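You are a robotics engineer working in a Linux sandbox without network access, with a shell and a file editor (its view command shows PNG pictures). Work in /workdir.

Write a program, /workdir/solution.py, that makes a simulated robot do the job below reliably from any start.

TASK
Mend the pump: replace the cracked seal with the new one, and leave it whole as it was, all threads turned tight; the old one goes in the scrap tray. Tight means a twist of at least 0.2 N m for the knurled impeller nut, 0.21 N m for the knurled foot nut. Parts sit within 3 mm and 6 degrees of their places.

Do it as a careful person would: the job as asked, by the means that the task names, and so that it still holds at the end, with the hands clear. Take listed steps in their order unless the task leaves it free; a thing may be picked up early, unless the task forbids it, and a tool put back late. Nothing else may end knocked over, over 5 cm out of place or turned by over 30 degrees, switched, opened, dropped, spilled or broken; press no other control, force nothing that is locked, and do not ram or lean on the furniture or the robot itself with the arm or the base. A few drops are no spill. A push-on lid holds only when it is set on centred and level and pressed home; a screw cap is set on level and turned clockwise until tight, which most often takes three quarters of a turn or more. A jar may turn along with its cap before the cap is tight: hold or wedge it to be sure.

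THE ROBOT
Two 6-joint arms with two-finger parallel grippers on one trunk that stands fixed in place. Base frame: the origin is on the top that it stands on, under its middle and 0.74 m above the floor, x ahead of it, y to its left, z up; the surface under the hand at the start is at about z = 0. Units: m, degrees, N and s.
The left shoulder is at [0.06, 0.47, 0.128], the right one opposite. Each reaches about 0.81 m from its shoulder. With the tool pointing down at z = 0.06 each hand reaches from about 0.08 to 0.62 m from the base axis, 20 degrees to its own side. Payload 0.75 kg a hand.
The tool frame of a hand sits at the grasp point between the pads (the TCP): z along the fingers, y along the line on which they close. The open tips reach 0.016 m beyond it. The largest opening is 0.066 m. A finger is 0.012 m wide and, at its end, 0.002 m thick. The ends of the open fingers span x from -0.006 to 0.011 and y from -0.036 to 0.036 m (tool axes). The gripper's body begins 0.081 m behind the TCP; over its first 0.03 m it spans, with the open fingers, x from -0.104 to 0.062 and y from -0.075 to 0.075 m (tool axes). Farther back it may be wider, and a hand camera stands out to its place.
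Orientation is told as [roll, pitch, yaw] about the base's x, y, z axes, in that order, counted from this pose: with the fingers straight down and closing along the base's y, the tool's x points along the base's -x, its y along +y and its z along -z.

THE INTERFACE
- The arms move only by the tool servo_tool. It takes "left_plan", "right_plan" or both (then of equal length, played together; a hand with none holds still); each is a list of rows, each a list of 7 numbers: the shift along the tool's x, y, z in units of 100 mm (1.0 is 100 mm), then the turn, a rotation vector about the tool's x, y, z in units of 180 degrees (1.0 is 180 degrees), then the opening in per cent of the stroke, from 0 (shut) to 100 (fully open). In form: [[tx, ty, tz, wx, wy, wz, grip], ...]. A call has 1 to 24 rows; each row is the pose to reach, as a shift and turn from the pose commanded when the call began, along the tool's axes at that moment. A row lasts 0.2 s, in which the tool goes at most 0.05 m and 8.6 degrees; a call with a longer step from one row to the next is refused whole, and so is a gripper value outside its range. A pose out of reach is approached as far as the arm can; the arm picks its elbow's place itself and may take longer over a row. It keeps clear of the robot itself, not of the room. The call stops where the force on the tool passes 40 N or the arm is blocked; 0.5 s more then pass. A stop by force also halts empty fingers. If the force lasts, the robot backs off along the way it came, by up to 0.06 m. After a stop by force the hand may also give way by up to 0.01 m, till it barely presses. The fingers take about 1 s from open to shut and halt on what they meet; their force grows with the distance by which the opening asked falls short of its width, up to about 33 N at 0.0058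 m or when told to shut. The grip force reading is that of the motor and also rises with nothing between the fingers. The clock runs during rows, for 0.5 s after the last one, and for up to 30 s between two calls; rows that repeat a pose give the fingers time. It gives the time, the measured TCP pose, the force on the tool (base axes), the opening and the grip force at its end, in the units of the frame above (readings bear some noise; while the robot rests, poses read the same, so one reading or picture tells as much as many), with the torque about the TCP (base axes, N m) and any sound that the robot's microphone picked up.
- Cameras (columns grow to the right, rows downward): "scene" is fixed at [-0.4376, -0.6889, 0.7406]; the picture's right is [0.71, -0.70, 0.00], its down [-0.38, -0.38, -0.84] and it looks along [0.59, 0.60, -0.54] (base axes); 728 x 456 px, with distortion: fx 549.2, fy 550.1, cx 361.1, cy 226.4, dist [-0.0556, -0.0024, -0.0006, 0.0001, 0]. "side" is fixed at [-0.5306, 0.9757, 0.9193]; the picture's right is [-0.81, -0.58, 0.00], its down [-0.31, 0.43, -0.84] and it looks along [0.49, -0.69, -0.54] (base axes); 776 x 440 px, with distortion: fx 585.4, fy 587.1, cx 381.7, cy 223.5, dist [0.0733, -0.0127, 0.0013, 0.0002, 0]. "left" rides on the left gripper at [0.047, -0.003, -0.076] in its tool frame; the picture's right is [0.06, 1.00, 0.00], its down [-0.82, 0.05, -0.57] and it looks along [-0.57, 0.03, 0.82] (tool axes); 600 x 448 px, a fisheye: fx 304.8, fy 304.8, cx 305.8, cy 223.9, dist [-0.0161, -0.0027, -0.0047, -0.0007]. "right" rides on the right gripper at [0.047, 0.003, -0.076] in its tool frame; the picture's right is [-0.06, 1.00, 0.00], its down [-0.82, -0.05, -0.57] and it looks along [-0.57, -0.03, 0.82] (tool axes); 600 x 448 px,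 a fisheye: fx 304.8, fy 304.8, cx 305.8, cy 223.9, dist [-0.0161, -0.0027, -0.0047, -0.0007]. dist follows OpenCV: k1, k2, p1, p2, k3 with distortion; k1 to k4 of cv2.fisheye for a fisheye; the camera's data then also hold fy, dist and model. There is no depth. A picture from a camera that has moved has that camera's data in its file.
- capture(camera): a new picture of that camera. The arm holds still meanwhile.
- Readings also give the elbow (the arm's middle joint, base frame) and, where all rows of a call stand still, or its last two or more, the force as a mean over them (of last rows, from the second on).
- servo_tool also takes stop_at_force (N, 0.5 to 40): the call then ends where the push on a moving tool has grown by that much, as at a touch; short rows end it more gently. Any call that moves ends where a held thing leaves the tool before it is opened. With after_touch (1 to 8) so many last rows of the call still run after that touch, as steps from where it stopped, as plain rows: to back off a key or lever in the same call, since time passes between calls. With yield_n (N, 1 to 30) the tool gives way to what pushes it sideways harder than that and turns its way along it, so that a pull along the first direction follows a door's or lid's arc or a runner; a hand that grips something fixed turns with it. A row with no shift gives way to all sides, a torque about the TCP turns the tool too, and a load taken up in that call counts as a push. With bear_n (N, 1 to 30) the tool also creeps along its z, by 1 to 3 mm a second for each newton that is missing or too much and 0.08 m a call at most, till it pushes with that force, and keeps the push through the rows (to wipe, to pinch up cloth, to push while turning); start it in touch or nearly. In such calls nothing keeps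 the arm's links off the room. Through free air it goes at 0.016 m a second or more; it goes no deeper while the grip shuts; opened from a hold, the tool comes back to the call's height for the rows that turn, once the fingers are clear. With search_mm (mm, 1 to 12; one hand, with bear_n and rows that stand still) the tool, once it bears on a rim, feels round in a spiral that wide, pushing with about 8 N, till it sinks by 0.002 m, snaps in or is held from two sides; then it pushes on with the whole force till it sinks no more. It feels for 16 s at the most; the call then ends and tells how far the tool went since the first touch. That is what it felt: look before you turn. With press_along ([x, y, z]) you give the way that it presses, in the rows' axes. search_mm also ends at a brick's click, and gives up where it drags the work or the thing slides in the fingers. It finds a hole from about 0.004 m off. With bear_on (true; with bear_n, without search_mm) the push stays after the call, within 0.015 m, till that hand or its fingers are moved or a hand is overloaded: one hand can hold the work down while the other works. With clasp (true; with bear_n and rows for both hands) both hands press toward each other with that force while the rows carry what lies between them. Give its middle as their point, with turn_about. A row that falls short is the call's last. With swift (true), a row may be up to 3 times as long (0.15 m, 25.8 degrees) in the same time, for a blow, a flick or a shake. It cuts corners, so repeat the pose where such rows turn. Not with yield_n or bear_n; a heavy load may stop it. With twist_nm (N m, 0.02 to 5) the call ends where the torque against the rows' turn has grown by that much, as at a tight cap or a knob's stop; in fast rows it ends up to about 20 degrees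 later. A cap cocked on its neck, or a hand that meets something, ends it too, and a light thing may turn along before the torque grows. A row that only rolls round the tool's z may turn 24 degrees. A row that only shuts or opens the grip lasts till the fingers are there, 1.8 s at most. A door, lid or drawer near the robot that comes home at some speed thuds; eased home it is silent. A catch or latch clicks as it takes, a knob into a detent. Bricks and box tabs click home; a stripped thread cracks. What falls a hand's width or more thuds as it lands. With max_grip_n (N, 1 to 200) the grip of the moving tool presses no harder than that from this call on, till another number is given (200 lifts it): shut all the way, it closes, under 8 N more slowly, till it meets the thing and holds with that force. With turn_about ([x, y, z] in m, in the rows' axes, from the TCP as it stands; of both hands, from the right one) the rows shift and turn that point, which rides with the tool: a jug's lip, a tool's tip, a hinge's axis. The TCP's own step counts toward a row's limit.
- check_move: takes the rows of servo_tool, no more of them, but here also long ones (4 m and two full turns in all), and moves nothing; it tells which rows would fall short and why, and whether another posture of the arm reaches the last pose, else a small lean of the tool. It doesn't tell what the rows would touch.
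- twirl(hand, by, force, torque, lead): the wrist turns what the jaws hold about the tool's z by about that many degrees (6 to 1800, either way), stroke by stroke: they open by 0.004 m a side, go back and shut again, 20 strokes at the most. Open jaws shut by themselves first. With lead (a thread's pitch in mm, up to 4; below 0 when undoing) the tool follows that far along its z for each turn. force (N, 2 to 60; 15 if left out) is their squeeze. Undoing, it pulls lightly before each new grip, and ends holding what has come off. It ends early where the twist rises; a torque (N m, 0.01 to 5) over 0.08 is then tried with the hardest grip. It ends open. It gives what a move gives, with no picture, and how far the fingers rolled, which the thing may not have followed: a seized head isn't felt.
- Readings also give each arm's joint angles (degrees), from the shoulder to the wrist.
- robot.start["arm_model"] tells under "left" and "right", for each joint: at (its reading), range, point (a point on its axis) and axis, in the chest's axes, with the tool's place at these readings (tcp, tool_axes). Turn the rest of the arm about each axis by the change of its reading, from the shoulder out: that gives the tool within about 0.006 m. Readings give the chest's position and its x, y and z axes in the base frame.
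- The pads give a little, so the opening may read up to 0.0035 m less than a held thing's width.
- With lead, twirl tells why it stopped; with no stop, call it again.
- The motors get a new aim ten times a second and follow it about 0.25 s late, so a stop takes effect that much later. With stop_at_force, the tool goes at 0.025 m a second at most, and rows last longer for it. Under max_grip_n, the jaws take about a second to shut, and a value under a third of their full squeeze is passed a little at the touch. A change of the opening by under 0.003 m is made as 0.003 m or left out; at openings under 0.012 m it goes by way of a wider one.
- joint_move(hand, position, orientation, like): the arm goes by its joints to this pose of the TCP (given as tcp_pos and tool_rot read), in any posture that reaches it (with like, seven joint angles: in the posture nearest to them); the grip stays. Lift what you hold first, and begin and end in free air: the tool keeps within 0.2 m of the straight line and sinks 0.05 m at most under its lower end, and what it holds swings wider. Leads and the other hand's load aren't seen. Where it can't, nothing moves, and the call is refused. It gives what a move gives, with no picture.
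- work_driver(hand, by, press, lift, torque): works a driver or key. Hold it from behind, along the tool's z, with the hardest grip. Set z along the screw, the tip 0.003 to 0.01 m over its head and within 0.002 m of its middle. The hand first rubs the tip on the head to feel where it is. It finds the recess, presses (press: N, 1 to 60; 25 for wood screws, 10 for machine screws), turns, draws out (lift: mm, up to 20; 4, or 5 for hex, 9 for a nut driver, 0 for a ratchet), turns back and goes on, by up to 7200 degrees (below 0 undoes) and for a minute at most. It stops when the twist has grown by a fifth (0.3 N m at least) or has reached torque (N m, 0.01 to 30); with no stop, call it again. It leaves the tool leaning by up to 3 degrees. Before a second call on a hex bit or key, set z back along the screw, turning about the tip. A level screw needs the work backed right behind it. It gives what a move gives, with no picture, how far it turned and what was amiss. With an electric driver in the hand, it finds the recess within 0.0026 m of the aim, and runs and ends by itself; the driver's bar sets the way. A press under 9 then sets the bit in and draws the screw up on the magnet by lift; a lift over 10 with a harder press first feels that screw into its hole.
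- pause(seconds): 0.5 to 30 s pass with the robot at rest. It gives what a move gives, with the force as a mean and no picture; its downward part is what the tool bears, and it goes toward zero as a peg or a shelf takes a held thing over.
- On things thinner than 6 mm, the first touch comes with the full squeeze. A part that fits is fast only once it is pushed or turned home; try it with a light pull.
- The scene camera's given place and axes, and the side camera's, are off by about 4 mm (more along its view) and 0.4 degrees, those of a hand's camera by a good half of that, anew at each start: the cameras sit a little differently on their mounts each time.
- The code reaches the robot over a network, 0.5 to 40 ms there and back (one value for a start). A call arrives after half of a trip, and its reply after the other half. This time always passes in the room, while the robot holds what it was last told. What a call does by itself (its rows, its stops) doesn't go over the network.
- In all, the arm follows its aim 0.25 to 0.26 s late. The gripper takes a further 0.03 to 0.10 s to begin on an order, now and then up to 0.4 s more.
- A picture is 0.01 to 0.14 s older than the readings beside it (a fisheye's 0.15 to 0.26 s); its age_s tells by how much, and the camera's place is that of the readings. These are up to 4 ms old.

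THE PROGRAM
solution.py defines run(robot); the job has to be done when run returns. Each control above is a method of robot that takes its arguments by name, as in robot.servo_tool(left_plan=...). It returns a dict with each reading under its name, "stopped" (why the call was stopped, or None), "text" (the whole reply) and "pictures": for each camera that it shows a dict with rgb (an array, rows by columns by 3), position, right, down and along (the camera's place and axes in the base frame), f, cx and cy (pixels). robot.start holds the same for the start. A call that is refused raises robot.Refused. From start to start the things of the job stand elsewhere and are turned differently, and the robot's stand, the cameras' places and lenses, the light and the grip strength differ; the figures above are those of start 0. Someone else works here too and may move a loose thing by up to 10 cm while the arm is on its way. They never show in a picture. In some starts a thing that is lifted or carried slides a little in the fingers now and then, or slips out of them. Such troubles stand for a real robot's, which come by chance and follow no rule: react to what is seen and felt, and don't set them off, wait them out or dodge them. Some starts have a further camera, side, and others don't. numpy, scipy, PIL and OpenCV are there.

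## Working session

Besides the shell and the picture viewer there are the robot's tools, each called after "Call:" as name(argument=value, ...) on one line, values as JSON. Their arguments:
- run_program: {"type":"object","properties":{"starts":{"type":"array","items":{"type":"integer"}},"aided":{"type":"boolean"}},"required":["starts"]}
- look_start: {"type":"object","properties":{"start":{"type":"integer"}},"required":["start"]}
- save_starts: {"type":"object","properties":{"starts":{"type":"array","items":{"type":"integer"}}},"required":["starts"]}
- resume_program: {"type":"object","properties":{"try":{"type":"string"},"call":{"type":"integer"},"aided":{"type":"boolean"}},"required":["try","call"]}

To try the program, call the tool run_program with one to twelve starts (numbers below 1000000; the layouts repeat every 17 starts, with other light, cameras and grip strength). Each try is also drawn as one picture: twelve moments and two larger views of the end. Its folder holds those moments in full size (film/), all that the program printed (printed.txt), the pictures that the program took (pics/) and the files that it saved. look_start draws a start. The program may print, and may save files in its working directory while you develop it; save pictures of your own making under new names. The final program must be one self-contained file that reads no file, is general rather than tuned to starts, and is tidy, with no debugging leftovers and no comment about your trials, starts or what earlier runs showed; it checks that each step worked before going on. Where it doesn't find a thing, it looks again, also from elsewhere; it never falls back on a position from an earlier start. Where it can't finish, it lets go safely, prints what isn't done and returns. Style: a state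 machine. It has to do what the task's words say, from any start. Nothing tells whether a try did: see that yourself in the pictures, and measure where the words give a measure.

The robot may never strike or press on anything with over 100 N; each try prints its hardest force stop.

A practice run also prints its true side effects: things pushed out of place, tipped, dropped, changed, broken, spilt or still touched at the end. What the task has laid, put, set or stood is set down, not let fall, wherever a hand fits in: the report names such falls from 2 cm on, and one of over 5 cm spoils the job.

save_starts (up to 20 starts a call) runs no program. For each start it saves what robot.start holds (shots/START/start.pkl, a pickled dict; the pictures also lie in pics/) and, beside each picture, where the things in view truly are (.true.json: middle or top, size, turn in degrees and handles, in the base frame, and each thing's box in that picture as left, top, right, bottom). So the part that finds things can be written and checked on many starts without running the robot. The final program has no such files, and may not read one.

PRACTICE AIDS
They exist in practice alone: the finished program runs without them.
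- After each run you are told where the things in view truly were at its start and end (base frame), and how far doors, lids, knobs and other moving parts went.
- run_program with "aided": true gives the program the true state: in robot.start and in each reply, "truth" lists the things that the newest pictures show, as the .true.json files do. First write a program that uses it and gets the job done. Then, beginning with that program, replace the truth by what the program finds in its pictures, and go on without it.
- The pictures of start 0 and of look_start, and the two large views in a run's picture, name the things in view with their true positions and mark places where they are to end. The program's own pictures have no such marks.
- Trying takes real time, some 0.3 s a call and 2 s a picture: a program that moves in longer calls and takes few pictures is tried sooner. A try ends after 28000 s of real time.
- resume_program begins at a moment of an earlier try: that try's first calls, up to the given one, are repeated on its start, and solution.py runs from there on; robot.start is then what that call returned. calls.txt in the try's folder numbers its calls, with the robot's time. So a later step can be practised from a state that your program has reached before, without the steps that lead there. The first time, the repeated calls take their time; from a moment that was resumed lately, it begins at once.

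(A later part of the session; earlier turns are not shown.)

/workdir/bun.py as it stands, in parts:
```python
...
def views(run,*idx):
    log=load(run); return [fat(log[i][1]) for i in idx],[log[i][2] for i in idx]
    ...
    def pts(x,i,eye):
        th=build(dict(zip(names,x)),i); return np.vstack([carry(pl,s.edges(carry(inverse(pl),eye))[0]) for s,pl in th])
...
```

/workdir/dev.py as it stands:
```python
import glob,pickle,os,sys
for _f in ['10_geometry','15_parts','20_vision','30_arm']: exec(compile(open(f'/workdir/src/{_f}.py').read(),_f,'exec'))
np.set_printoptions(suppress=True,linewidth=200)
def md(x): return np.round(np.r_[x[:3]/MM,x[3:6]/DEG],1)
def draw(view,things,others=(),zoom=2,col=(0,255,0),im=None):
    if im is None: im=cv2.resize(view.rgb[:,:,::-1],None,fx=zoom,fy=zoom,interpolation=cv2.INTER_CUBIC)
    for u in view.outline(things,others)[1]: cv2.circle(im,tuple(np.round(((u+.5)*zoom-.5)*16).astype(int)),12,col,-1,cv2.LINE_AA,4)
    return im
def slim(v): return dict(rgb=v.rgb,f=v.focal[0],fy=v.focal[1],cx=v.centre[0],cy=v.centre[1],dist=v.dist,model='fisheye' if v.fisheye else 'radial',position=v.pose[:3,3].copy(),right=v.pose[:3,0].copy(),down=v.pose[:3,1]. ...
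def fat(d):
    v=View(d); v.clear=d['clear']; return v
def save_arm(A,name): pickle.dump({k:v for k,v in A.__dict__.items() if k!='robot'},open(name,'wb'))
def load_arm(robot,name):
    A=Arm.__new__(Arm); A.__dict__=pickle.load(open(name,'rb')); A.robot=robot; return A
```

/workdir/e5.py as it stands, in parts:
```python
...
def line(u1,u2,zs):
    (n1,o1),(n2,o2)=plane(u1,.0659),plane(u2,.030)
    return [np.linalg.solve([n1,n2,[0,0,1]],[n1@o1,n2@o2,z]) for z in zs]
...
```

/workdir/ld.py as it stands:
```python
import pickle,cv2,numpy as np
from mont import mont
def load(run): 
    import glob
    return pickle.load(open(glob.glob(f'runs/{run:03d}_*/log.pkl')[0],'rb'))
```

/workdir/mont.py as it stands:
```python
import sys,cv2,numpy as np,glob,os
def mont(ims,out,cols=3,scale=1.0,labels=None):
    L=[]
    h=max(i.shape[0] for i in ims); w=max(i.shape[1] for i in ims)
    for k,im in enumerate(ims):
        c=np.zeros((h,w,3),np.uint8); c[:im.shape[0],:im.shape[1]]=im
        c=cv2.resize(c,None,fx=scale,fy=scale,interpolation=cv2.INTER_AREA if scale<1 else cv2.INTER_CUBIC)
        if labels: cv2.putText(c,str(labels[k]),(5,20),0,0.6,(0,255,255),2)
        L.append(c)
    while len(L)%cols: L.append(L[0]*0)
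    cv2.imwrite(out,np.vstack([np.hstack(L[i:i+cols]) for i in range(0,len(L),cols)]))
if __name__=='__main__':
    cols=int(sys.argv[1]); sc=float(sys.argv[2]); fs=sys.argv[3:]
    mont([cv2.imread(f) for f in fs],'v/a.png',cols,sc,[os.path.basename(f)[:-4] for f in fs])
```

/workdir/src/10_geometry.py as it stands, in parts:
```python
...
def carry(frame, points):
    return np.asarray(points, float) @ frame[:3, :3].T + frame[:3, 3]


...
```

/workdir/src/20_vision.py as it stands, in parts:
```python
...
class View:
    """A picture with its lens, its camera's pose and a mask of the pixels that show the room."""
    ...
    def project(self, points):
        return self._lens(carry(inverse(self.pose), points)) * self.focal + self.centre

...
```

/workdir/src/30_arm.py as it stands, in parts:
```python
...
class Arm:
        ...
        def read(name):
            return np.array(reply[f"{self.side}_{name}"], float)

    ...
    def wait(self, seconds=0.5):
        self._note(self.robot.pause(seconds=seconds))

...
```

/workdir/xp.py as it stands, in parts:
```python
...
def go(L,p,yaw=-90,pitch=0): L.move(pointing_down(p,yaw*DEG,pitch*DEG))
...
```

```bash
cd /workdir && cat runs/015_start13/out.txt; tail -1 runs/015_start13/calls.txt
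```

```text
grip q 139.5 defl 1.60 T [np.float64(0.01), np.float64(0.02), np.float64(0.04)] [145.3 100.4 152.9] 0.0244 [(-98.0, 0.134)] [(178.0, 0.11)] None
+1 q 139.0 defl 2.10 T [np.float64(0.13), np.float64(0.09), np.float64(0.08)] [145.3 100.4 152.9] 0.0241 [(-98.0, 0.134)] [(178.0, 0.11)] None
+1 q 138.1 defl 2.15 T [np.float64(0.12), np.float64(0.1), np.float64(0.07)] [145.3 100.4 152.8] 0.0241 [(-99.0, 0.134)] [(178.0, 0.11)] None
+1 q 137.1 defl 2.15 T [np.float64(0.1), np.float64(0.08), np.float64(0.06)] [145.3 100.4 152.8] 0.0241 [(-100.0, 0.134)] [(178.0, 0.11)] None
+1 q 136.2 defl 2.26 T [np.float64(0.12), np.float64(0.09), np.float64(0.04)] [145.3 100.4 152.8] 0.0241 [(-101.0, 0.134)] [(177.0, 0.11)] None
+1 q 135.1 defl 2.24 T [np.float64(0.1), np.float64(0.13), np.float64(0.08)] [145.4 100.3 152.7] 0.0241 [(-102.0, 0.134)] [(177.0, 0.11)] None
+1 q 134.0 defl 2.08 T [np.float64(0.15), np.float64(0.15), np.float64(0.13)] [145.4 100.3 152.7] 0.0241 [(-103.0, 0.134)] [(176.0, 0.11)] None
+1 q 133.1 defl 2.18 T [np.float64(0.16), np.float64(0.1), np.float64(0.12)] [145.4 100.3 152.7] 0.0241 [(-104.0, 0.134)] [(176.0, 0.11)] None
+1 q 132.2 defl 2.28 T [np.float64(0.18), np.float64(0.12), np.float64(0.08)] [145.4 100.3 152.7] 0.0241 [(-105.0, 0.134)] [(176.0, 0.11)] None
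+1 q 131.2 defl 2.28 T [np.float64(0.17), np.float64(0.14), np.float64(0.13)] [145.3 100.2 152.7] 0.0241 [(-106.0, 0.134)] [(175.0, 0.11)] None
+1 q 130.1 defl 2.19 T [np.float64(0.22), np.float64(0.17), np.float64(0.13)] [145.4 100.2 152.7] 0.0241 [(-107.0, 0.134)] [(175.0, 0.11)] None
+6 q 124.7 defl 2.79 T [np.float64(0.34), np.float64(0.3), np.float64(0.25)] [145.4 100.2 152.6] 0.0241 [(-112.0, 0.134)] [(174.0, 0.11)] None
+6 q 118.9 defl 2.96 T [np.float64(0.39), np.float64(0.36), np.float64(0.27)] [145.2 100.1 152.6] 0.0241 [(-114.0, 0.134)] [(173.0, 0.11)] None
+6 q 112.9 defl 3.01 T [np.float64(0.35), np.float64(0.31), np.float64(0.28)] [145.2  99.9 152.6] 0.0244 [(-115.0, 0.134)] [(173.0, 0.11)] None
+6 q 107.1 defl 3.21 T [np.float64(0.32), np.float64(0.34), np.float64(0.29)] [144.9  99.7 152.6] 0.0244 [(-116.0, 0.134)] [(173.0, 0.11)] None
+6 q 101.0 defl 3.08 T [np.float64(0.4), np.float64(0.35), np.float64(0.32)] [143.8  99.2 152.6] 0.0248 [(-117.0, 0.134)] [(172.0, 0.11)] None
+6 q 95.2 defl 3.31 T [np.float64(0.37), np.float64(0.31), np.float64(0.29)] [142.8  99.  152.5] 0.0248 [(-118.0, 0.134)] [(172.0, 0.11)] None
+6 q 89.3 defl 3.42 T [np.float64(0.36), np.float64(0.35), np.float64(0.33)] [141.6  99.  152.7] 0.0244 [(-119.0, 0.134)] [(172.0, 0.11)] None
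+6 q 82.6 defl 2.68 T [np.float64(0.23), np.float64(0.2), np.float64(0.21)] [140.2  99.3 152.5] 0.0241 [(-119.0, 0.134)] [(171.0, 0.11)] None
+6 q 75.9 defl 1.95 T [np.float64(0.13), np.float64(0.14), np.float64(0.13)] [138.8 100.  152.3] 0.0233 [(-119.0, 0.134)] [(171.0, 0.11)] None
+6 q 70.9 defl 3.00 T [np.float64(0.36), np.float64(0.32), np.float64(0.34)] [138.  100.4 152.4] 0.0229 [(-119.0, 0.134)] [(171.0, 0.11)] None
+6 q 65.2 defl 3.34 T [np.float64(0.36), np.float64(0.36), np.float64(0.29)] [137.6 101.5 152.5] 0.0229 [(-120.0, 0.134)] [(171.0, 0.11)] None
+6 q 60.1 defl 4.18 T [np.float64(0.61), np.float64(0.56), np.float64(0.47)] [138.2 101.7 152.1] 0.0233 [(-121.0, 0.134)] [(170.0, 0.11)] None
+6 q 52.6 defl 2.70 T [np.float64(0.23), np.float64(0.22), np.float64(0.21)] [137.3 103.4 152.2] 0.0218 [(-121.0, 0.134)] [(170.0, 0.11)] None
+6 q 47.1 defl 3.23 T [np.float64(0.29), np.float64(0.29), np.float64(0.25)] [136.6 104.8 152.3] 0.0207 [(-122.0, 0.134)] [(170.0, 0.11)] None
+6 q 41.5 defl 3.58 T [np.float64(0.43), np.float64(0.38), np.float64(0.38)] [136.  105.9 152.2] 0.0204 [(-122.0, 0.134)] [(170.0, 0.11)] None
+6 q 34.8 defl 2.92 T [np.float64(0.27), np.float64(0.23), np.float64(0.26)] [136.  107.8 152.1] 0.0189 [(-122.0, 0.134)] [(170.0, 0.11)] None
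-1 q 34.7 defl 1.76 T [np.float64(0.07), np.float64(0.08), np.float64(0.09)] [136.  107.9 152.1] 0.0189 [(-122.0, 0.134)] [(170.0, 0.11)] None
-1 q 35.2 defl 1.25 T [np.float64(-0.04), np.float64(-0.03), np.float64(-0.03)] [136.  107.8 152.1] 0.0189 [(-122.0, 0.134)] [(170.0, 0.11)] None
-1 q 35.7 defl 0.75 T [np.float64(-0.09), np.float64(-0.07), np.float64(-0.04)] [135.9 107.8 152. ] 0.0189 [(-121.0, 0.134)] [(170.0, 0.11)] None
-1 q 36.4 defl 0.54 T [np.float64(-0.15), np.float64(-0.14), np.float64(-0.15)] [135.8 107.7 152. ] 0.0189 [(-121.0, 0.134)] [(171.0, 0.11)] None
-1 q 37.4 defl 0.46 T [np.float64(-0.19), np.float64(-0.12), np.float64(-0.12)] [135.6 107.6 152. ] 0.0189 [(-120.0, 0.134)] [(171.0, 0.11)] None
-1 q 38.7 defl 0.79 T [np.float64(-0.18), np.float64(-0.13), np.float64(-0.12)] [135.6 107.3 152.1] 0.0185 [(-119.0, 0.134)] [(171.0, 0.11)] None
-1 q 39.6 defl 0.69 T [np.float64(-0.14), np.float64(-0.13), np.float64(-0.08)] [135.4 107.2 152.1] 0.0185 [(-119.0, 0.134)] [(171.0, 0.11)] None
-1 q 40.4 defl 0.49 T [np.float64(-0.18), np.float64(-0.17), np.float64(-0.13)] [135.3 107.1 152.1] 0.0185 [(-118.0, 0.134)] [(172.0, 0.11)] None
-1 q 41.7 defl 0.83 T [np.float64(-0.21), np.float64(-0.15), np.float64(-0.11)] [135.1 107.  152.1] 0.0185 [(-117.0, 0.134)] [(172.0, 0.11)] None
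-1 q 42.5 defl 0.63 T [np.float64(-0.18), np.float64(-0.11), np.float64(-0.08)] [135.  106.7 152. ] 0.0185 [(-117.0, 0.134)] [(172.0, 0.11)] None
-1 q 43.5 defl 0.59 T [np.float64(-0.23), np.float64(-0.15), np.float64(-0.1)] [134.8 106.6 151.9] 0.0185 [(-116.0, 0.134)] [(173.0, 0.11)] None
-1 q 44.4 defl 0.53 T [np.float64(-0.16), np.float64(-0.16), np.float64(-0.14)] [134.7 106.4 151.9] 0.0181 [(-115.0, 0.134)] [(173.0, 0.11)] None
-6 q 51.6 defl 0.00 T [np.float64(0.0), np.float64(0.04), np.float64(0.01)] [127.2 107.3 150.9] 0.0 [(-115.0, 0.134)] [(173.0, 0.11)] None
-6 q 57.6 defl -0.02 T [np.float64(-0.05), np.float64(0.01), np.float64(0.0)] [127.  107.2 150.8] 0.0 [(-115.0, 0.134)] [(173.0, 0.11)] None
-6 q 63.4 defl -0.17 T [np.float64(-0.02), np.float64(-0.02), np.float64(-0.02)] [126.7 107.1 150.8] 0.0 [(-115.0, 0.134)] [(173.0, 0.11)] None
-6 q 69.6 defl -0.04 T [np.float64(-0.04), np.float64(0.0), np.float64(0.03)] [126.9 107.1 150.8] 0.0 [(-115.0, 0.134)] [(173.0, 0.11)] None
-6 q 75.3 defl -0.30 T [np.float64(0.0), np.float64(-0.02), np.float64(-0.01)] [126.6 107.5 151.2] 0.0 [(-115.0, 0.134)] [(173.0, 0.11)] None
-6 q 81.3 defl -0.28 T [np.float64(-0.01), np.float64(-0.01), np.float64(0.0)] [126.  107.2 151.2] 0.0 [(-115.0, 0.134)] [(173.0, 0.11)] None
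-6 q 87.1 defl -0.47 T [np.float64(-0.03), np.float64(-0.02), np.float64(-0.03)] [125.7 106.9 151.1] 0.0 [(-115.0, 0.134)] [(173.0, 0.11)] None
-6 q 93.6 defl -0.02 T [np.float64(-0.04), np.float64(-0.04), np.float64(0.0)] [125.4 107.  151.1] 0.0 [(-115.0, 0.134)] [(173.0, 0.11)] None
-6 q 99.4 defl -0.21 T [np.float64(-0.04), np.float64(-0.06), np.float64(-0.01)] [125.2 106.9 151.2] 0.0 [(-115.0, 0.134)] [(173.0, 0.11)] None
-6 q 105.5 defl -0.10 T [np.float64(0.01), np.float64(-0.02), np.float64(0.02)] [125.1 107.3 151.2] 0.0 [(-115.0, 0.134)] [(173.0, 0.11)] None
-6 q 111.2 defl -0.42 T [np.float64(-0.04), np.float64(-0.05), np.float64(-0.04)] [125.2 106.7 151.4] 0.0 [(-115.0, 0.134)] [(173.0, 0.11)] None
-6 q 117.5 defl -0.12 T [np.float64(-0.03), np.float64(-0.03), np.float64(-0.08)] [125.7 106.9 151.4] 0.0 [(-115.0, 0.134)] [(173.0, 0.11)] None
-6 q 123.4 defl -0.17 T [np.float64(0.0), np.float64(-0.01), np.float64(-0.01)] [126.3 107.1 151. ] 0.0 [(-115.0, 0.134)] [(173.0, 0.11)] None
-6 q 129.4 defl -0.19 T [np.float64(0.0), np.float64(0.01), np.float64(0.01)] [126.6 107.4 151.2] 0.0 [(-115.0, 0.134)] [(173.0, 0.11)] None
-6 q 135.5 defl -0.16 T [np.float64(0.03), np.float64(0.01), np.float64(-0.02)] [127.  107.6 151.1] 0.0 [(-115.0, 0.134)] [(173.0, 0.11)] None
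-6 q 141.1 defl -0.51 T [np.float64(-0.04), np.float64(-0.07), np.float64(-0.06)] [126.6 107.1 151. ] 0.0 [(-115.0, 0.134)] [(173.0, 0.11)] None
930 1234.9 s capture
```

```bash
cd /workdir && cat > top.py <<'E'
import json,glob,cv2,numpy as np
from mont import mont
def truth(k):
    T={}
    for f in sorted(glob.glob(f'shots/{k}/pics/*.true.json')):
        d=json.load(open(f)); d=d if isinstance(d,list) else d.get('things',d)
        for t in d: T[(t['name'],tuple(t.get('centre',t.get('top',()))))]=t
    return list(T.values())
if __name__=='__main__':
  ims=[]
  for k in range(17):
    im=np.full((300,380,3),255,np.uint8); f=lambda p:(int(190-p[1]*300),int(250-p[0]*300))
    for s in(1,-1):
        cv2.circle(im,f((.06,.47*s)),30,(120,120,120),-1); cv2.circle(im,f((.06,.47*s)),int(.54*300),(200,200,200),1)
    cv2.circle(im,f((0,0)),12,(0,0,0),-1)
    for t in truth(k):
        if 'centre' not in t: continue
        c=t['centre']; a=np.radians(t['yaw']); R=np.array([[np.cos(a),-np.sin(a)],[np.sin(a),np.cos(a)]]); q=np.array([[1,1],[1,-1],[-1,-1],[-1,1]])*np.array(t['size'][:2])/2@R.T+c[:2]
        col={'new seal':(0,160,0),'scrap tray':(0,0,255),'drainage pump leaflet':(0,160,200)}.get(t['name'],(255,120,0))
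        cv2.polylines(im,[np.array([f(p) for p in q])],True,col,2 if 'seal' in t['name'] else 1)
        if t['name']=='suction plate': cv2.rectangle(im,f((c[0]-.07,c[1]-.085)),f((c[0]+.07,c[1]+.085)),(80,80,80))
    cv2.rectangle(im,(0,0),(379,299),(0,0,0)); ims.append(im)
  mont(ims,'v/a.png',5,0.85,list(range(17)))
  mont([cv2.imread(glob.glob(f'shots/{k}/pics/*scene.png')[0]) for k in (0,1,2,3,5,8,11,14,16)],'v/b.png',3,0.68,(0,1,2,3,5,8,11,14,16))
E
python top.py
```

```text
(no output)
```

View /workdir/v/a.png

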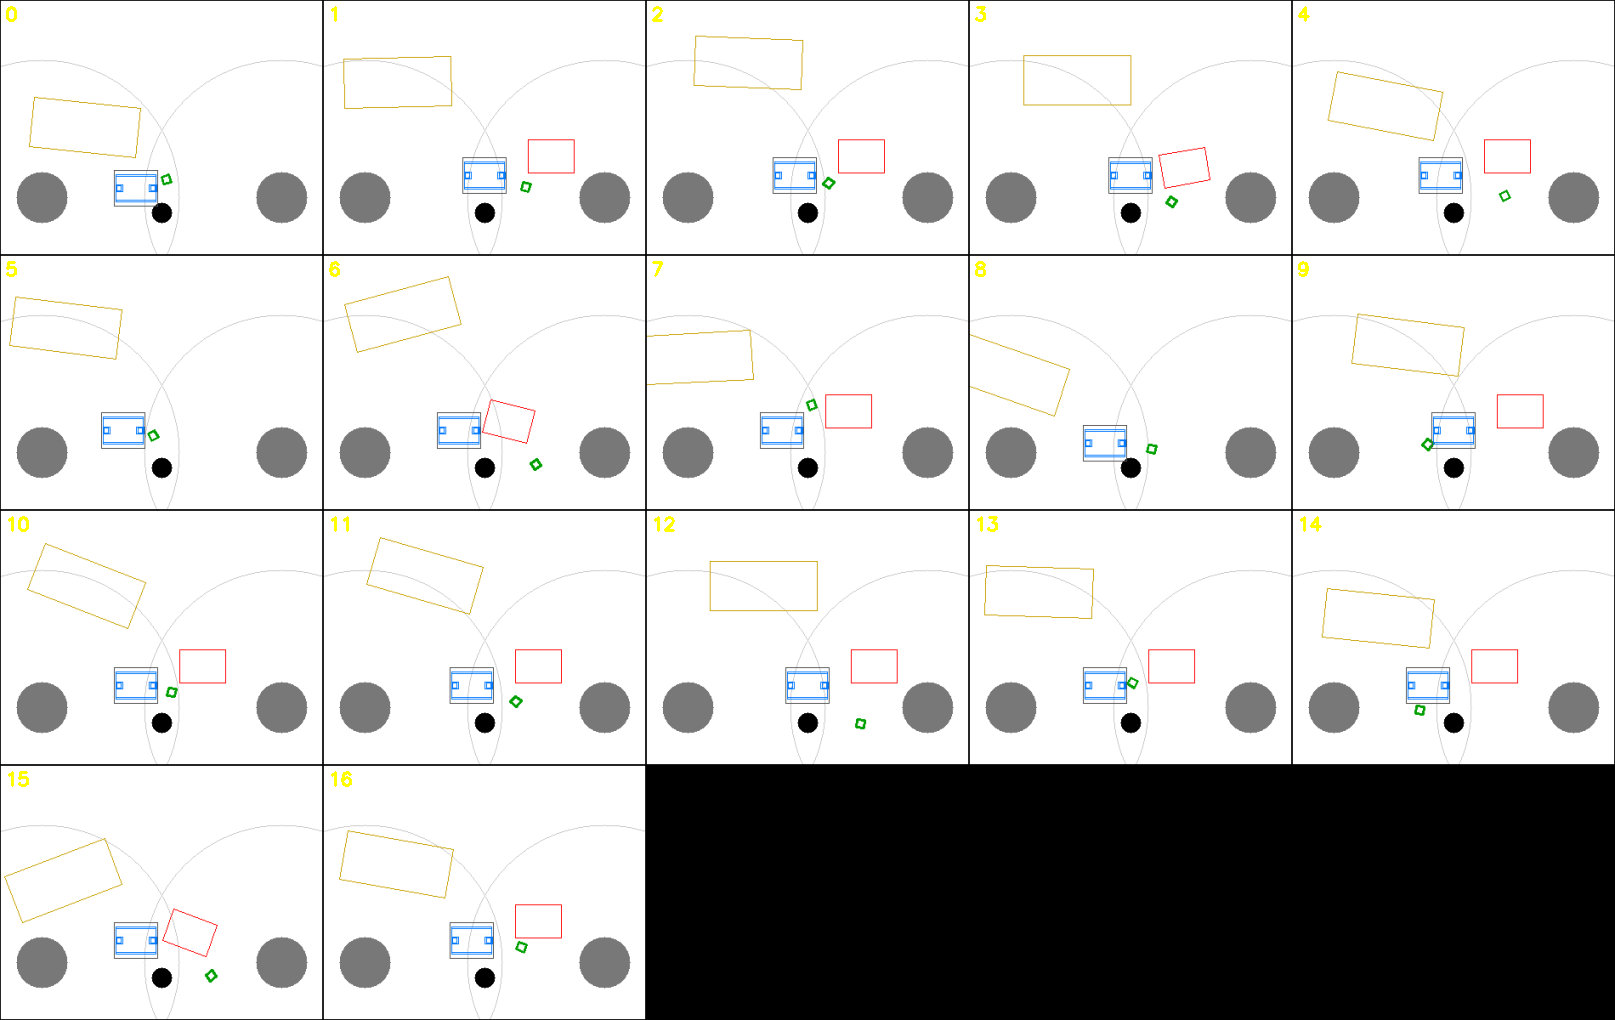

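View /workdir/v/b.png

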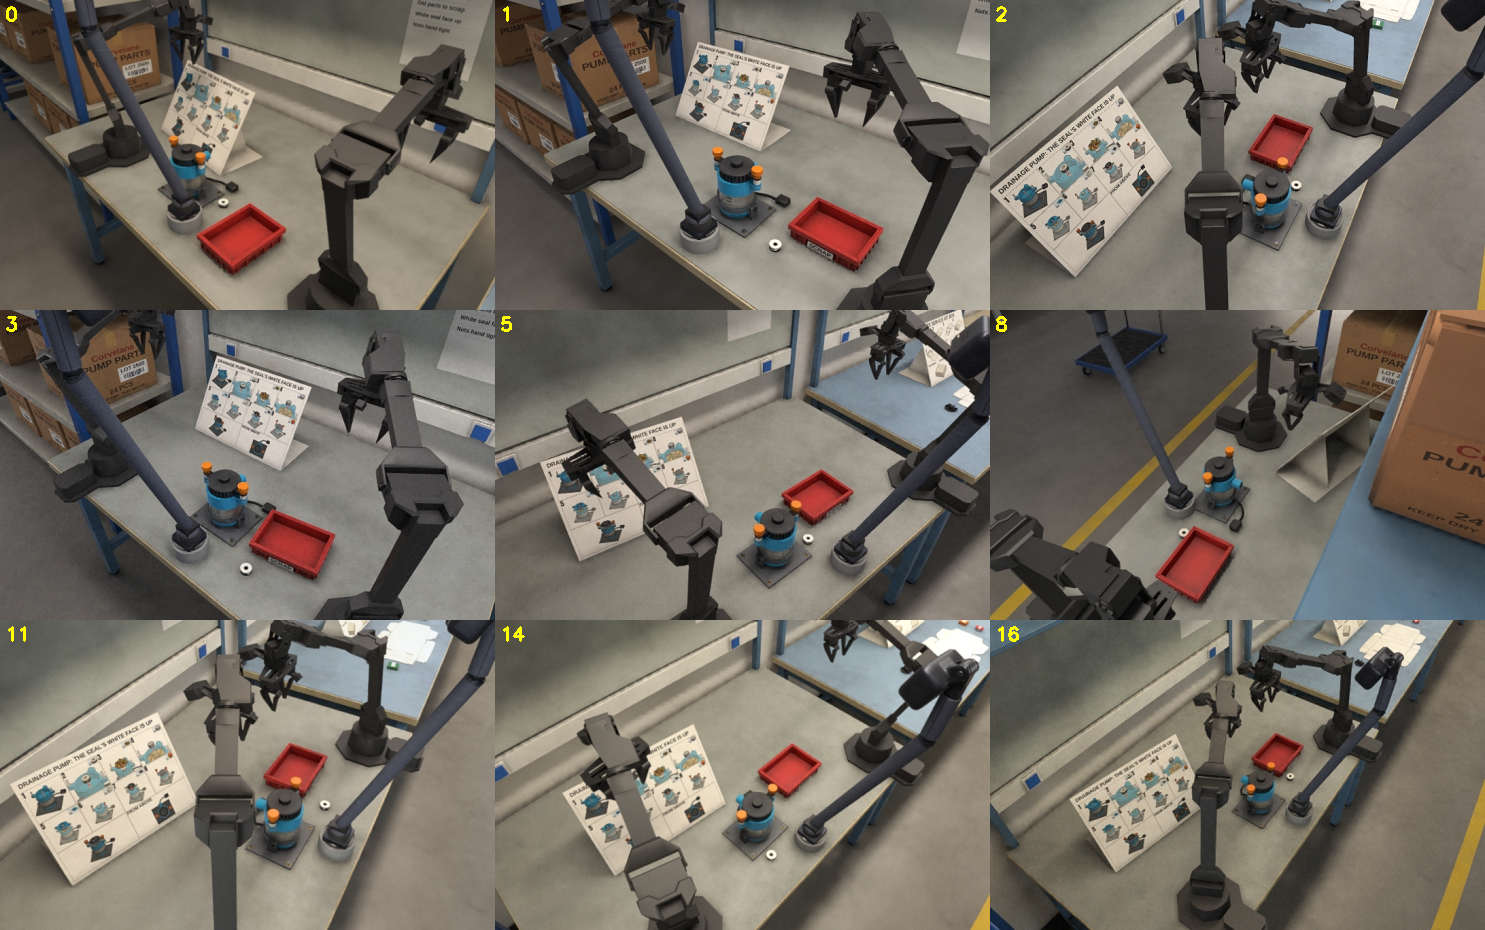

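```bash
cd /workdir && ls runs/012_start13/pics | tail -30 | tr '\n' ' '; cat > solution.py <<'E'
exec(open('/workdir/xp.py').read())
def run(robot):
    hand=[]
    for side,sg in (('left',1),('right',-1)):
        A=Arm(robot,side)
        for y in range(-150,151,30):
            try: go(A,(.25,.25*sg,.22),y)
            except Trouble: continue
            A.wait()
            for c in ('scene','side'): hand.append((side,c,y,robot.capture(camera=c)['pictures'][c],A.tool))
        go(A,(.3,.47*sg,.3),0)
    pickle.dump(hand,open('hand.pkl','wb'))
E
python - <<'E'
import pickle
for k in range(17):
    s=pickle.load(open(f'/workdir/shots/{k}/start.pkl','rb')); print(k,{c:[round(x,2) for x in p['position']] for c,p in s['pictures'].items() if c in('scene','side')},s['left_tcp_pos'],s['right_tcp_pos'])
E
```

```text
519_scene.json 519_scene.png 522_side.json 522_side.png 523_scene.json 523_scene.png 526_side.json 526_side.png 527_scene.json 527_scene.png 530_side.json 530_side.png 531_scene.json 531_scene.png 534_side.json 534_side.png 535_scene.json 535_scene.png 538_side.json 538_side.png 539_scene.json 539_scene.png 542_side.json 542_side.png 543_scene.json 543_scene.png 546_side.json 546_side.png 547_scene.json 547_scene.png 0 {'scene': [np.float64(-0.44), np.float64(-0.69), np.float64(0.74)], 'side': [np.float64(-0.53), np.float64(0.98), np.float64(0.92)]} [0.3172, 0.3739, 0.3248] [0.3008, -0.4702, 0.3255]
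1 {'scene': [np.float64(-0.47), np.float64(-0.54), np.float64(0.73)], 'side': [np.float64(-0.93), np.float64(-1.0), np.float64(1.1)]} [0.3007, 0.4698, 0.3244] [0.2715, -0.2266, 0.3242]
2 {'scene': [np.float64(-0.06), np.float64(0.63), np.float64(0.95)], 'side': [np.float64(-0.62), np.float64(0.85), np.float64(1.5)]} [0.2763, 0.0838, 0.3232] [0.2637, -0.1177, 0.323]
3 {'scene': [np.float64(-0.35), np.float64(-0.49), np.float64(0.77)], 'side': [np.float64(-0.77), np.float64(-1.0), np.float64(1.13)]} [0.3014, 0.4696, 0.3501] [0.3057, -0.2847, 0.3551]
4 {'scene': [np.float64(-0.44), np.float64(-0.46), np.float64(0.76)], 'side': [np.float64(-0.87), np.float64(-0.9), np.float64(1.19)]} [0.3007, 0.4699, 0.325] [0.2548, -0.1353, 0.3233]
5 {'scene': [np.float64(-0.33), np.float64(0.67), np.float64(0.93)], 'side': [np.float64(-0.39), np.float64(-0.41), np.float64(1.03)]} [0.3554, 0.4845, 0.3243] [0.3003, -0.4704, 0.3249]
6 {'scene': [np.float64(-0.18), np.float64(0.6), np.float64(0.99)], 'side': [np.float64(-0.04), np.float64(-0.69), np.float64(0.99)]} [0.2871, 0.2067, 0.3235] [0.3005, -0.4699, 0.3249]
7 {'scene': [np.float64(-0.33), np.float64(-0.67), np.float64(0.84)], 'side': [np.float64(-0.36), np.float64(0.7), np.float64(1.38)]} [0.2968, 0.1924, 0.3239] [0.3008, -0.4697, 0.3249]
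8 {'scene': [np.float64(0.54), np.float64(-0.58), np.float64(0.96)], 'side': [np.float64(-0.1), np.float64(0.88), np.float64(0.96)]} [0.2805, 0.2165, 0.3242] [0.3009, -0.47, 0.3255]
9 {'scene': [np.float64(-0.23), np.float64(-0.51), np.float64(0.94)], 'side': [np.float64(0.01), np.float64(0.6), np.float64(0.94)]} [0.2726, 0.0956, 0.3232] [0.3035, -0.1807, 0.3234]
10 {'scene': [np.float64(0.28), np.float64(0.89), np.float64(0.76)], 'side': [np.float64(-0.51), np.float64(-0.57), np.float64(0.76)]} [0.2971, 0.1914, 0.3236] [0.3007, -0.47, 0.3251]
11 {'scene': [np.float64(-0.12), np.float64(0.7), np.float64(0.9)], 'side': [np.float64(-0.29), np.float64(-0.46), np.float64(0.92)]} [0.2732, 0.094, 0.3228] [0.2587, -0.1281, 0.3233]
12 {'scene': [np.float64(-0.07), np.float64(0.7), np.float64(0.88)], 'side': [np.float64(-0.26), np.float64(-0.53), np.float64(0.85)]} [0.3009, 0.4704, 0.3248] [0.2936, -0.2986, 0.3244]
13 {'scene': [np.float64(-0.28), np.float64(-0.68), np.float64(0.86)], 'side': [np.float64(-0.21), np.float64(0.53), np.float64(1.06)]} [0.3056, 0.2858, 0.3242] [0.3006, -0.4702, 0.3251]
14 {'scene': [np.float64(-0.23), np.float64(0.56), np.float64(1.03)], 'side': [np.float64(-0.33), np.float64(-0.48), np.float64(1.05)]} [0.2983, 0.3895, 0.3613] [0.3009, -0.4697, 0.3253]
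15 {'scene': [np.float64(-0.57), np.float64(0.61), np.float64(0.69)], 'side': [np.float64(-0.27), np.float64(-0.97), np.float64(0.86)]} [0.2778, 0.2191, 0.3241] [0.277, -0.0816, 0.3229]
16 {'scene': [np.float64(-0.32), np.float64(0.88), np.float64(1.2)], 'side': [np.float64(-0.28), np.float64(-0.41), np.float64(0.93)]} [0.2698, 0.1036, 0.3236] [0.2547, -0.1359, 0.3237]
```

Call:
run_program(starts=[10], aided=true)

```text
start 10: the program ran to its end; ended at 92 s after 94 calls; force stops 0; side effects: none; picture: runs/016_start10/film.png
truly, at the start (base frame, m): new seal middle [0.119, -0.04, 0.007], turned -97.0 degrees; suction plate middle [0.145, 0.1, 0.134], turned -90.0 degrees; strainer basket middle [0.145, 0.1, 0.15], turned -90.0 degrees; stud spacer middle [0.145, 0.166, 0.137], turned -90.0 degrees; stud spacer middle [0.145, 0.034, 0.137], turned -90.0 degrees; knurled foot nut middle [0.145, 0.166, 0.161], turned -90.0 degrees; knurled foot nut middle [0.145, 0.034, 0.161], turned -90.0 degrees; scrap tray top [0.22, -0.16, 0.008], turned -90.0 degrees; drainage pump leaflet middle [0.535, 0.293, 0.133], turned -111.0 degrees; scrap tray middle [0.22, -0.16, 0.022], turned -90.0 degrees
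truly, at the end (base frame, m): new seal middle [0.119, -0.04, 0.007], turned -97.0 degrees; suction plate middle [0.145, 0.1, 0.134], turned -90.0 degrees; strainer basket middle [0.145, 0.1, 0.15], turned -90.0 degrees; stud spacer middle [0.145, 0.166, 0.137], turned -90.0 degrees; stud spacer middle [0.145, 0.034, 0.137], turned -90.0 degrees; knurled foot nut middle [0.145, 0.166, 0.161], turned -90.0 degrees; knurled foot nut middle [0.145, 0.034, 0.161], turned -90.0 degrees; scrap tray top [0.22, -0.16, 0.008], turned -90.0 degrees; drainage pump leaflet middle [0.535, 0.293, 0.133], turned -111.0 degrees; scrap tray middle [0.22, -0.16, 0.022], turned -90.0 degrees
```

```bash
cd /workdir && cat > h1.py <<'E'
exec(open('bun.py').read())
H=pickle.load(open(glob.glob('runs/*_start10/hand.pkl')[-1],'rb'))
ims=[];lab=[]
for side,c,y,p,T in H:
    if (side,c) not in (('left','scene'),('right','side')): continue
    v=View(p); u=v.project(carry(T,(0,0,-.09))); z=2
    im=cv2.resize((255*(v.rgb[:,:,::-1]/255.)**.6).astype(np.uint8),None,fx=z,fy=z,interpolation=cv2.INTER_CUBIC)
    b=np.array([[-104,-75],[62,-75],[62,75],[-104,75]])
    q=v.project(carry(T,np.c_[b,np.full(4,-81)]*MM))*z; cv2.polylines(im,[np.int32(q)],True,(0,255,0),1)
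    cv2.line(im,*[tuple(np.int32(v.project(carry(T,a))*z)) for a in((0,0,0),(.03,0,0))],(0,0,255),2)
    im=cv2.copyMakeBorder(im,*[400]*4,cv2.BORDER_CONSTANT); a,b=np.int32(u*z)+400; ims.append(im[b-200:b+200,a-200:a+200]); lab.append(f'{side} {y}')
mont(ims[::2],'v/a.png',4,1,lab[::2]); print(len(ims))
E
python h1.py
```

```text
22
```

View /workdir/v/a.png

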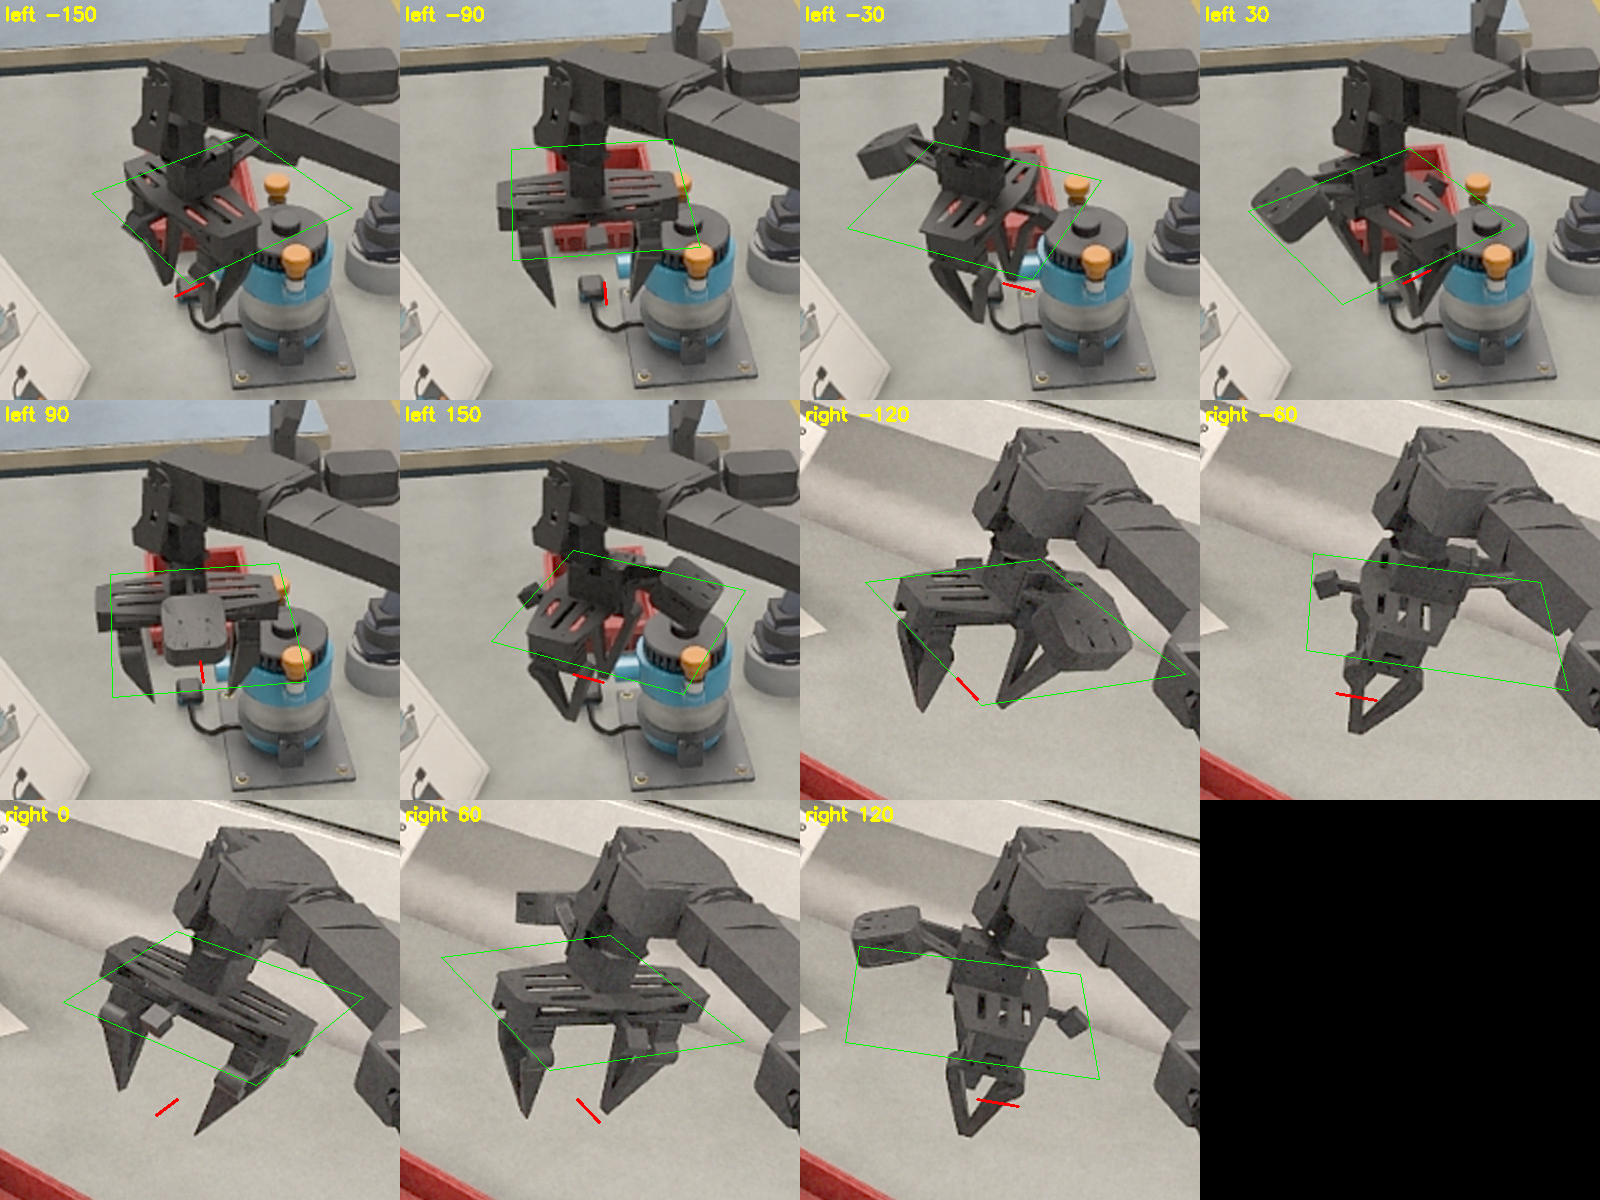

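```bash
cd /workdir && cat > h2.py <<'E'
exec(open('bun.py').read())
H=pickle.load(open(glob.glob('runs/*_start10/hand.pkl')[-1],'rb'))
g=np.mgrid[-130:80:3,-100:101:3,-220:25:3]; pts=g.reshape(3,-1).T*MM
groups={}
for side,c,y,p,T in H:
    v=View(p); s=v.smooth; m=((s.max(2)<np.median(s.max(2))*0.78)).astype(np.uint8); m=cv2.morphologyEx(m,cv2.MORPH_CLOSE,np.ones((5,5),np.uint8))
    groups.setdefault((side,c),[]).append((m,v.project(carry(T,pts)).astype(np.float32)))
def carve(gr,d,sel=slice(None)):
    n=0
    for m,u in gr:
        q=np.int32(u[sel]+d+.5); n=n+m[q[:,1].clip(0,m.shape[0]-1),q[:,0].clip(0,m.shape[1]-1)]
    return n>=len(gr)
ims=[]
sel=np.where((pts[:,2]>-.14))[0][::7]
for k,gr in groups.items():
    best=max(((carve(gr,np.array([a,b]),sel).sum(),a,b) for a in range(-14,15,2) for b in range(-8,9,2)))
    V=carve(gr,np.array(best[1:])).reshape(g.shape[1:]); print(k,best)
    for ax in (1,0):
        im=cv2.resize((V.sum(ax).T*14).clip(0,255).astype(np.uint8),None,fx=5,fy=5,interpolation=0); im=cv2.cvtColor(im,cv2.COLOR_GRAY2BGR); o=(130 if ax==1 else 100)
        for t in range(-200,101,50):
            cv2.line(im,(int((t+o+1.5)*5/3),0),(int((t+o+1.5)*5/3),999),(0,0,255) if t==0 else (0,110,0)); cv2.line(im,(0,int((t+221.5)*5/3)),(999,int((t+221.5)*5/3)),(0,0,255) if t==0 else (0,110,0))
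        ims.append(im)
mont(ims,'v/a.png',4,1)
E
python h2.py
```

```text
('left', 'scene') (np.int64(4281), -6, -8)
('left', 'side') (np.int64(1384), 0, -8)
('right', 'scene') (np.int64(1821), -2, -8)
('right', 'side') (np.int64(2073), 2, -8)
```

View /workdir/v/a.png

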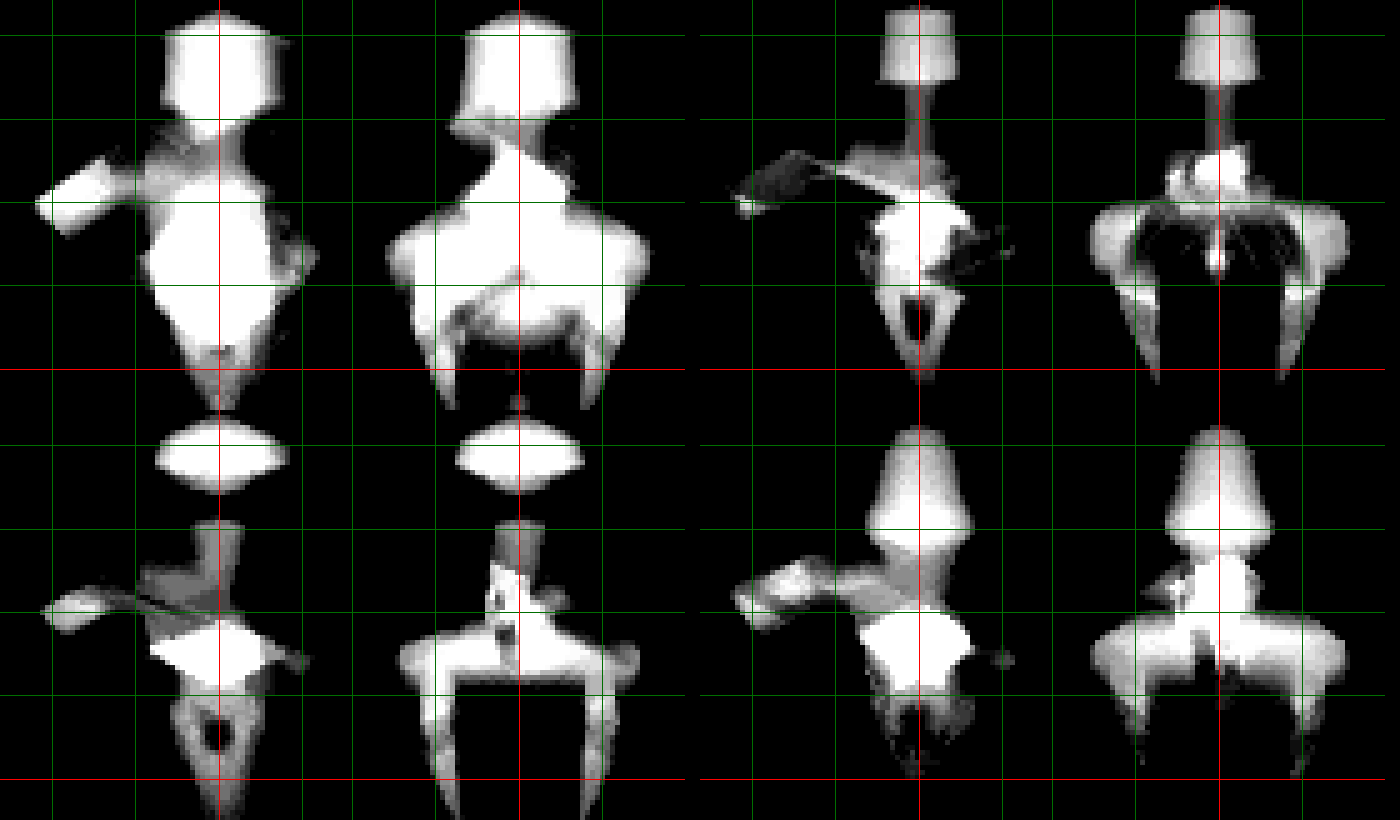

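```bash
cd /workdir && cat > b3.py <<'E'
exec(open('bun.py').read())
log=load(13); print([(i,l[0]) for i,l in enumerate(log)])
vs,T=views(13,8,9,10,11,1); v2,T2=views(10,12,13,0,1); v3,T3=views(6,0); vs+=v2+v3; T+=T2+T3
ims=[]
for v,t,c in zip(vs,T,[(.365,.106,.01),0,0,0,0,0,(.366,.106,.01),0,(.31,.03,.01),0]):
    u=np.int32(v.project(np.array(c) if c else carry(t,(0,0,.008)))); s=70 if not c else 40
    ims.append(cv2.resize(v.rgb[u[1]-s:u[1]+s,u[0]-s:u[0]+s,::-1],(300,300),interpolation=cv2.INTER_CUBIC))
mont(ims,'v/a.png',5,1,range(10))
E
python b3.py
```

```text
[(0, 'locate'), (1, 'hover'), (2, 'hover'), (3, 'seal on'), (4, 'locate'), (5, 'hover'), (6, 'hover'), (7, 'imp on'), (8, 'locate'), (9, 'hover'), (10, 'hover'), (11, 'nut on')]
```

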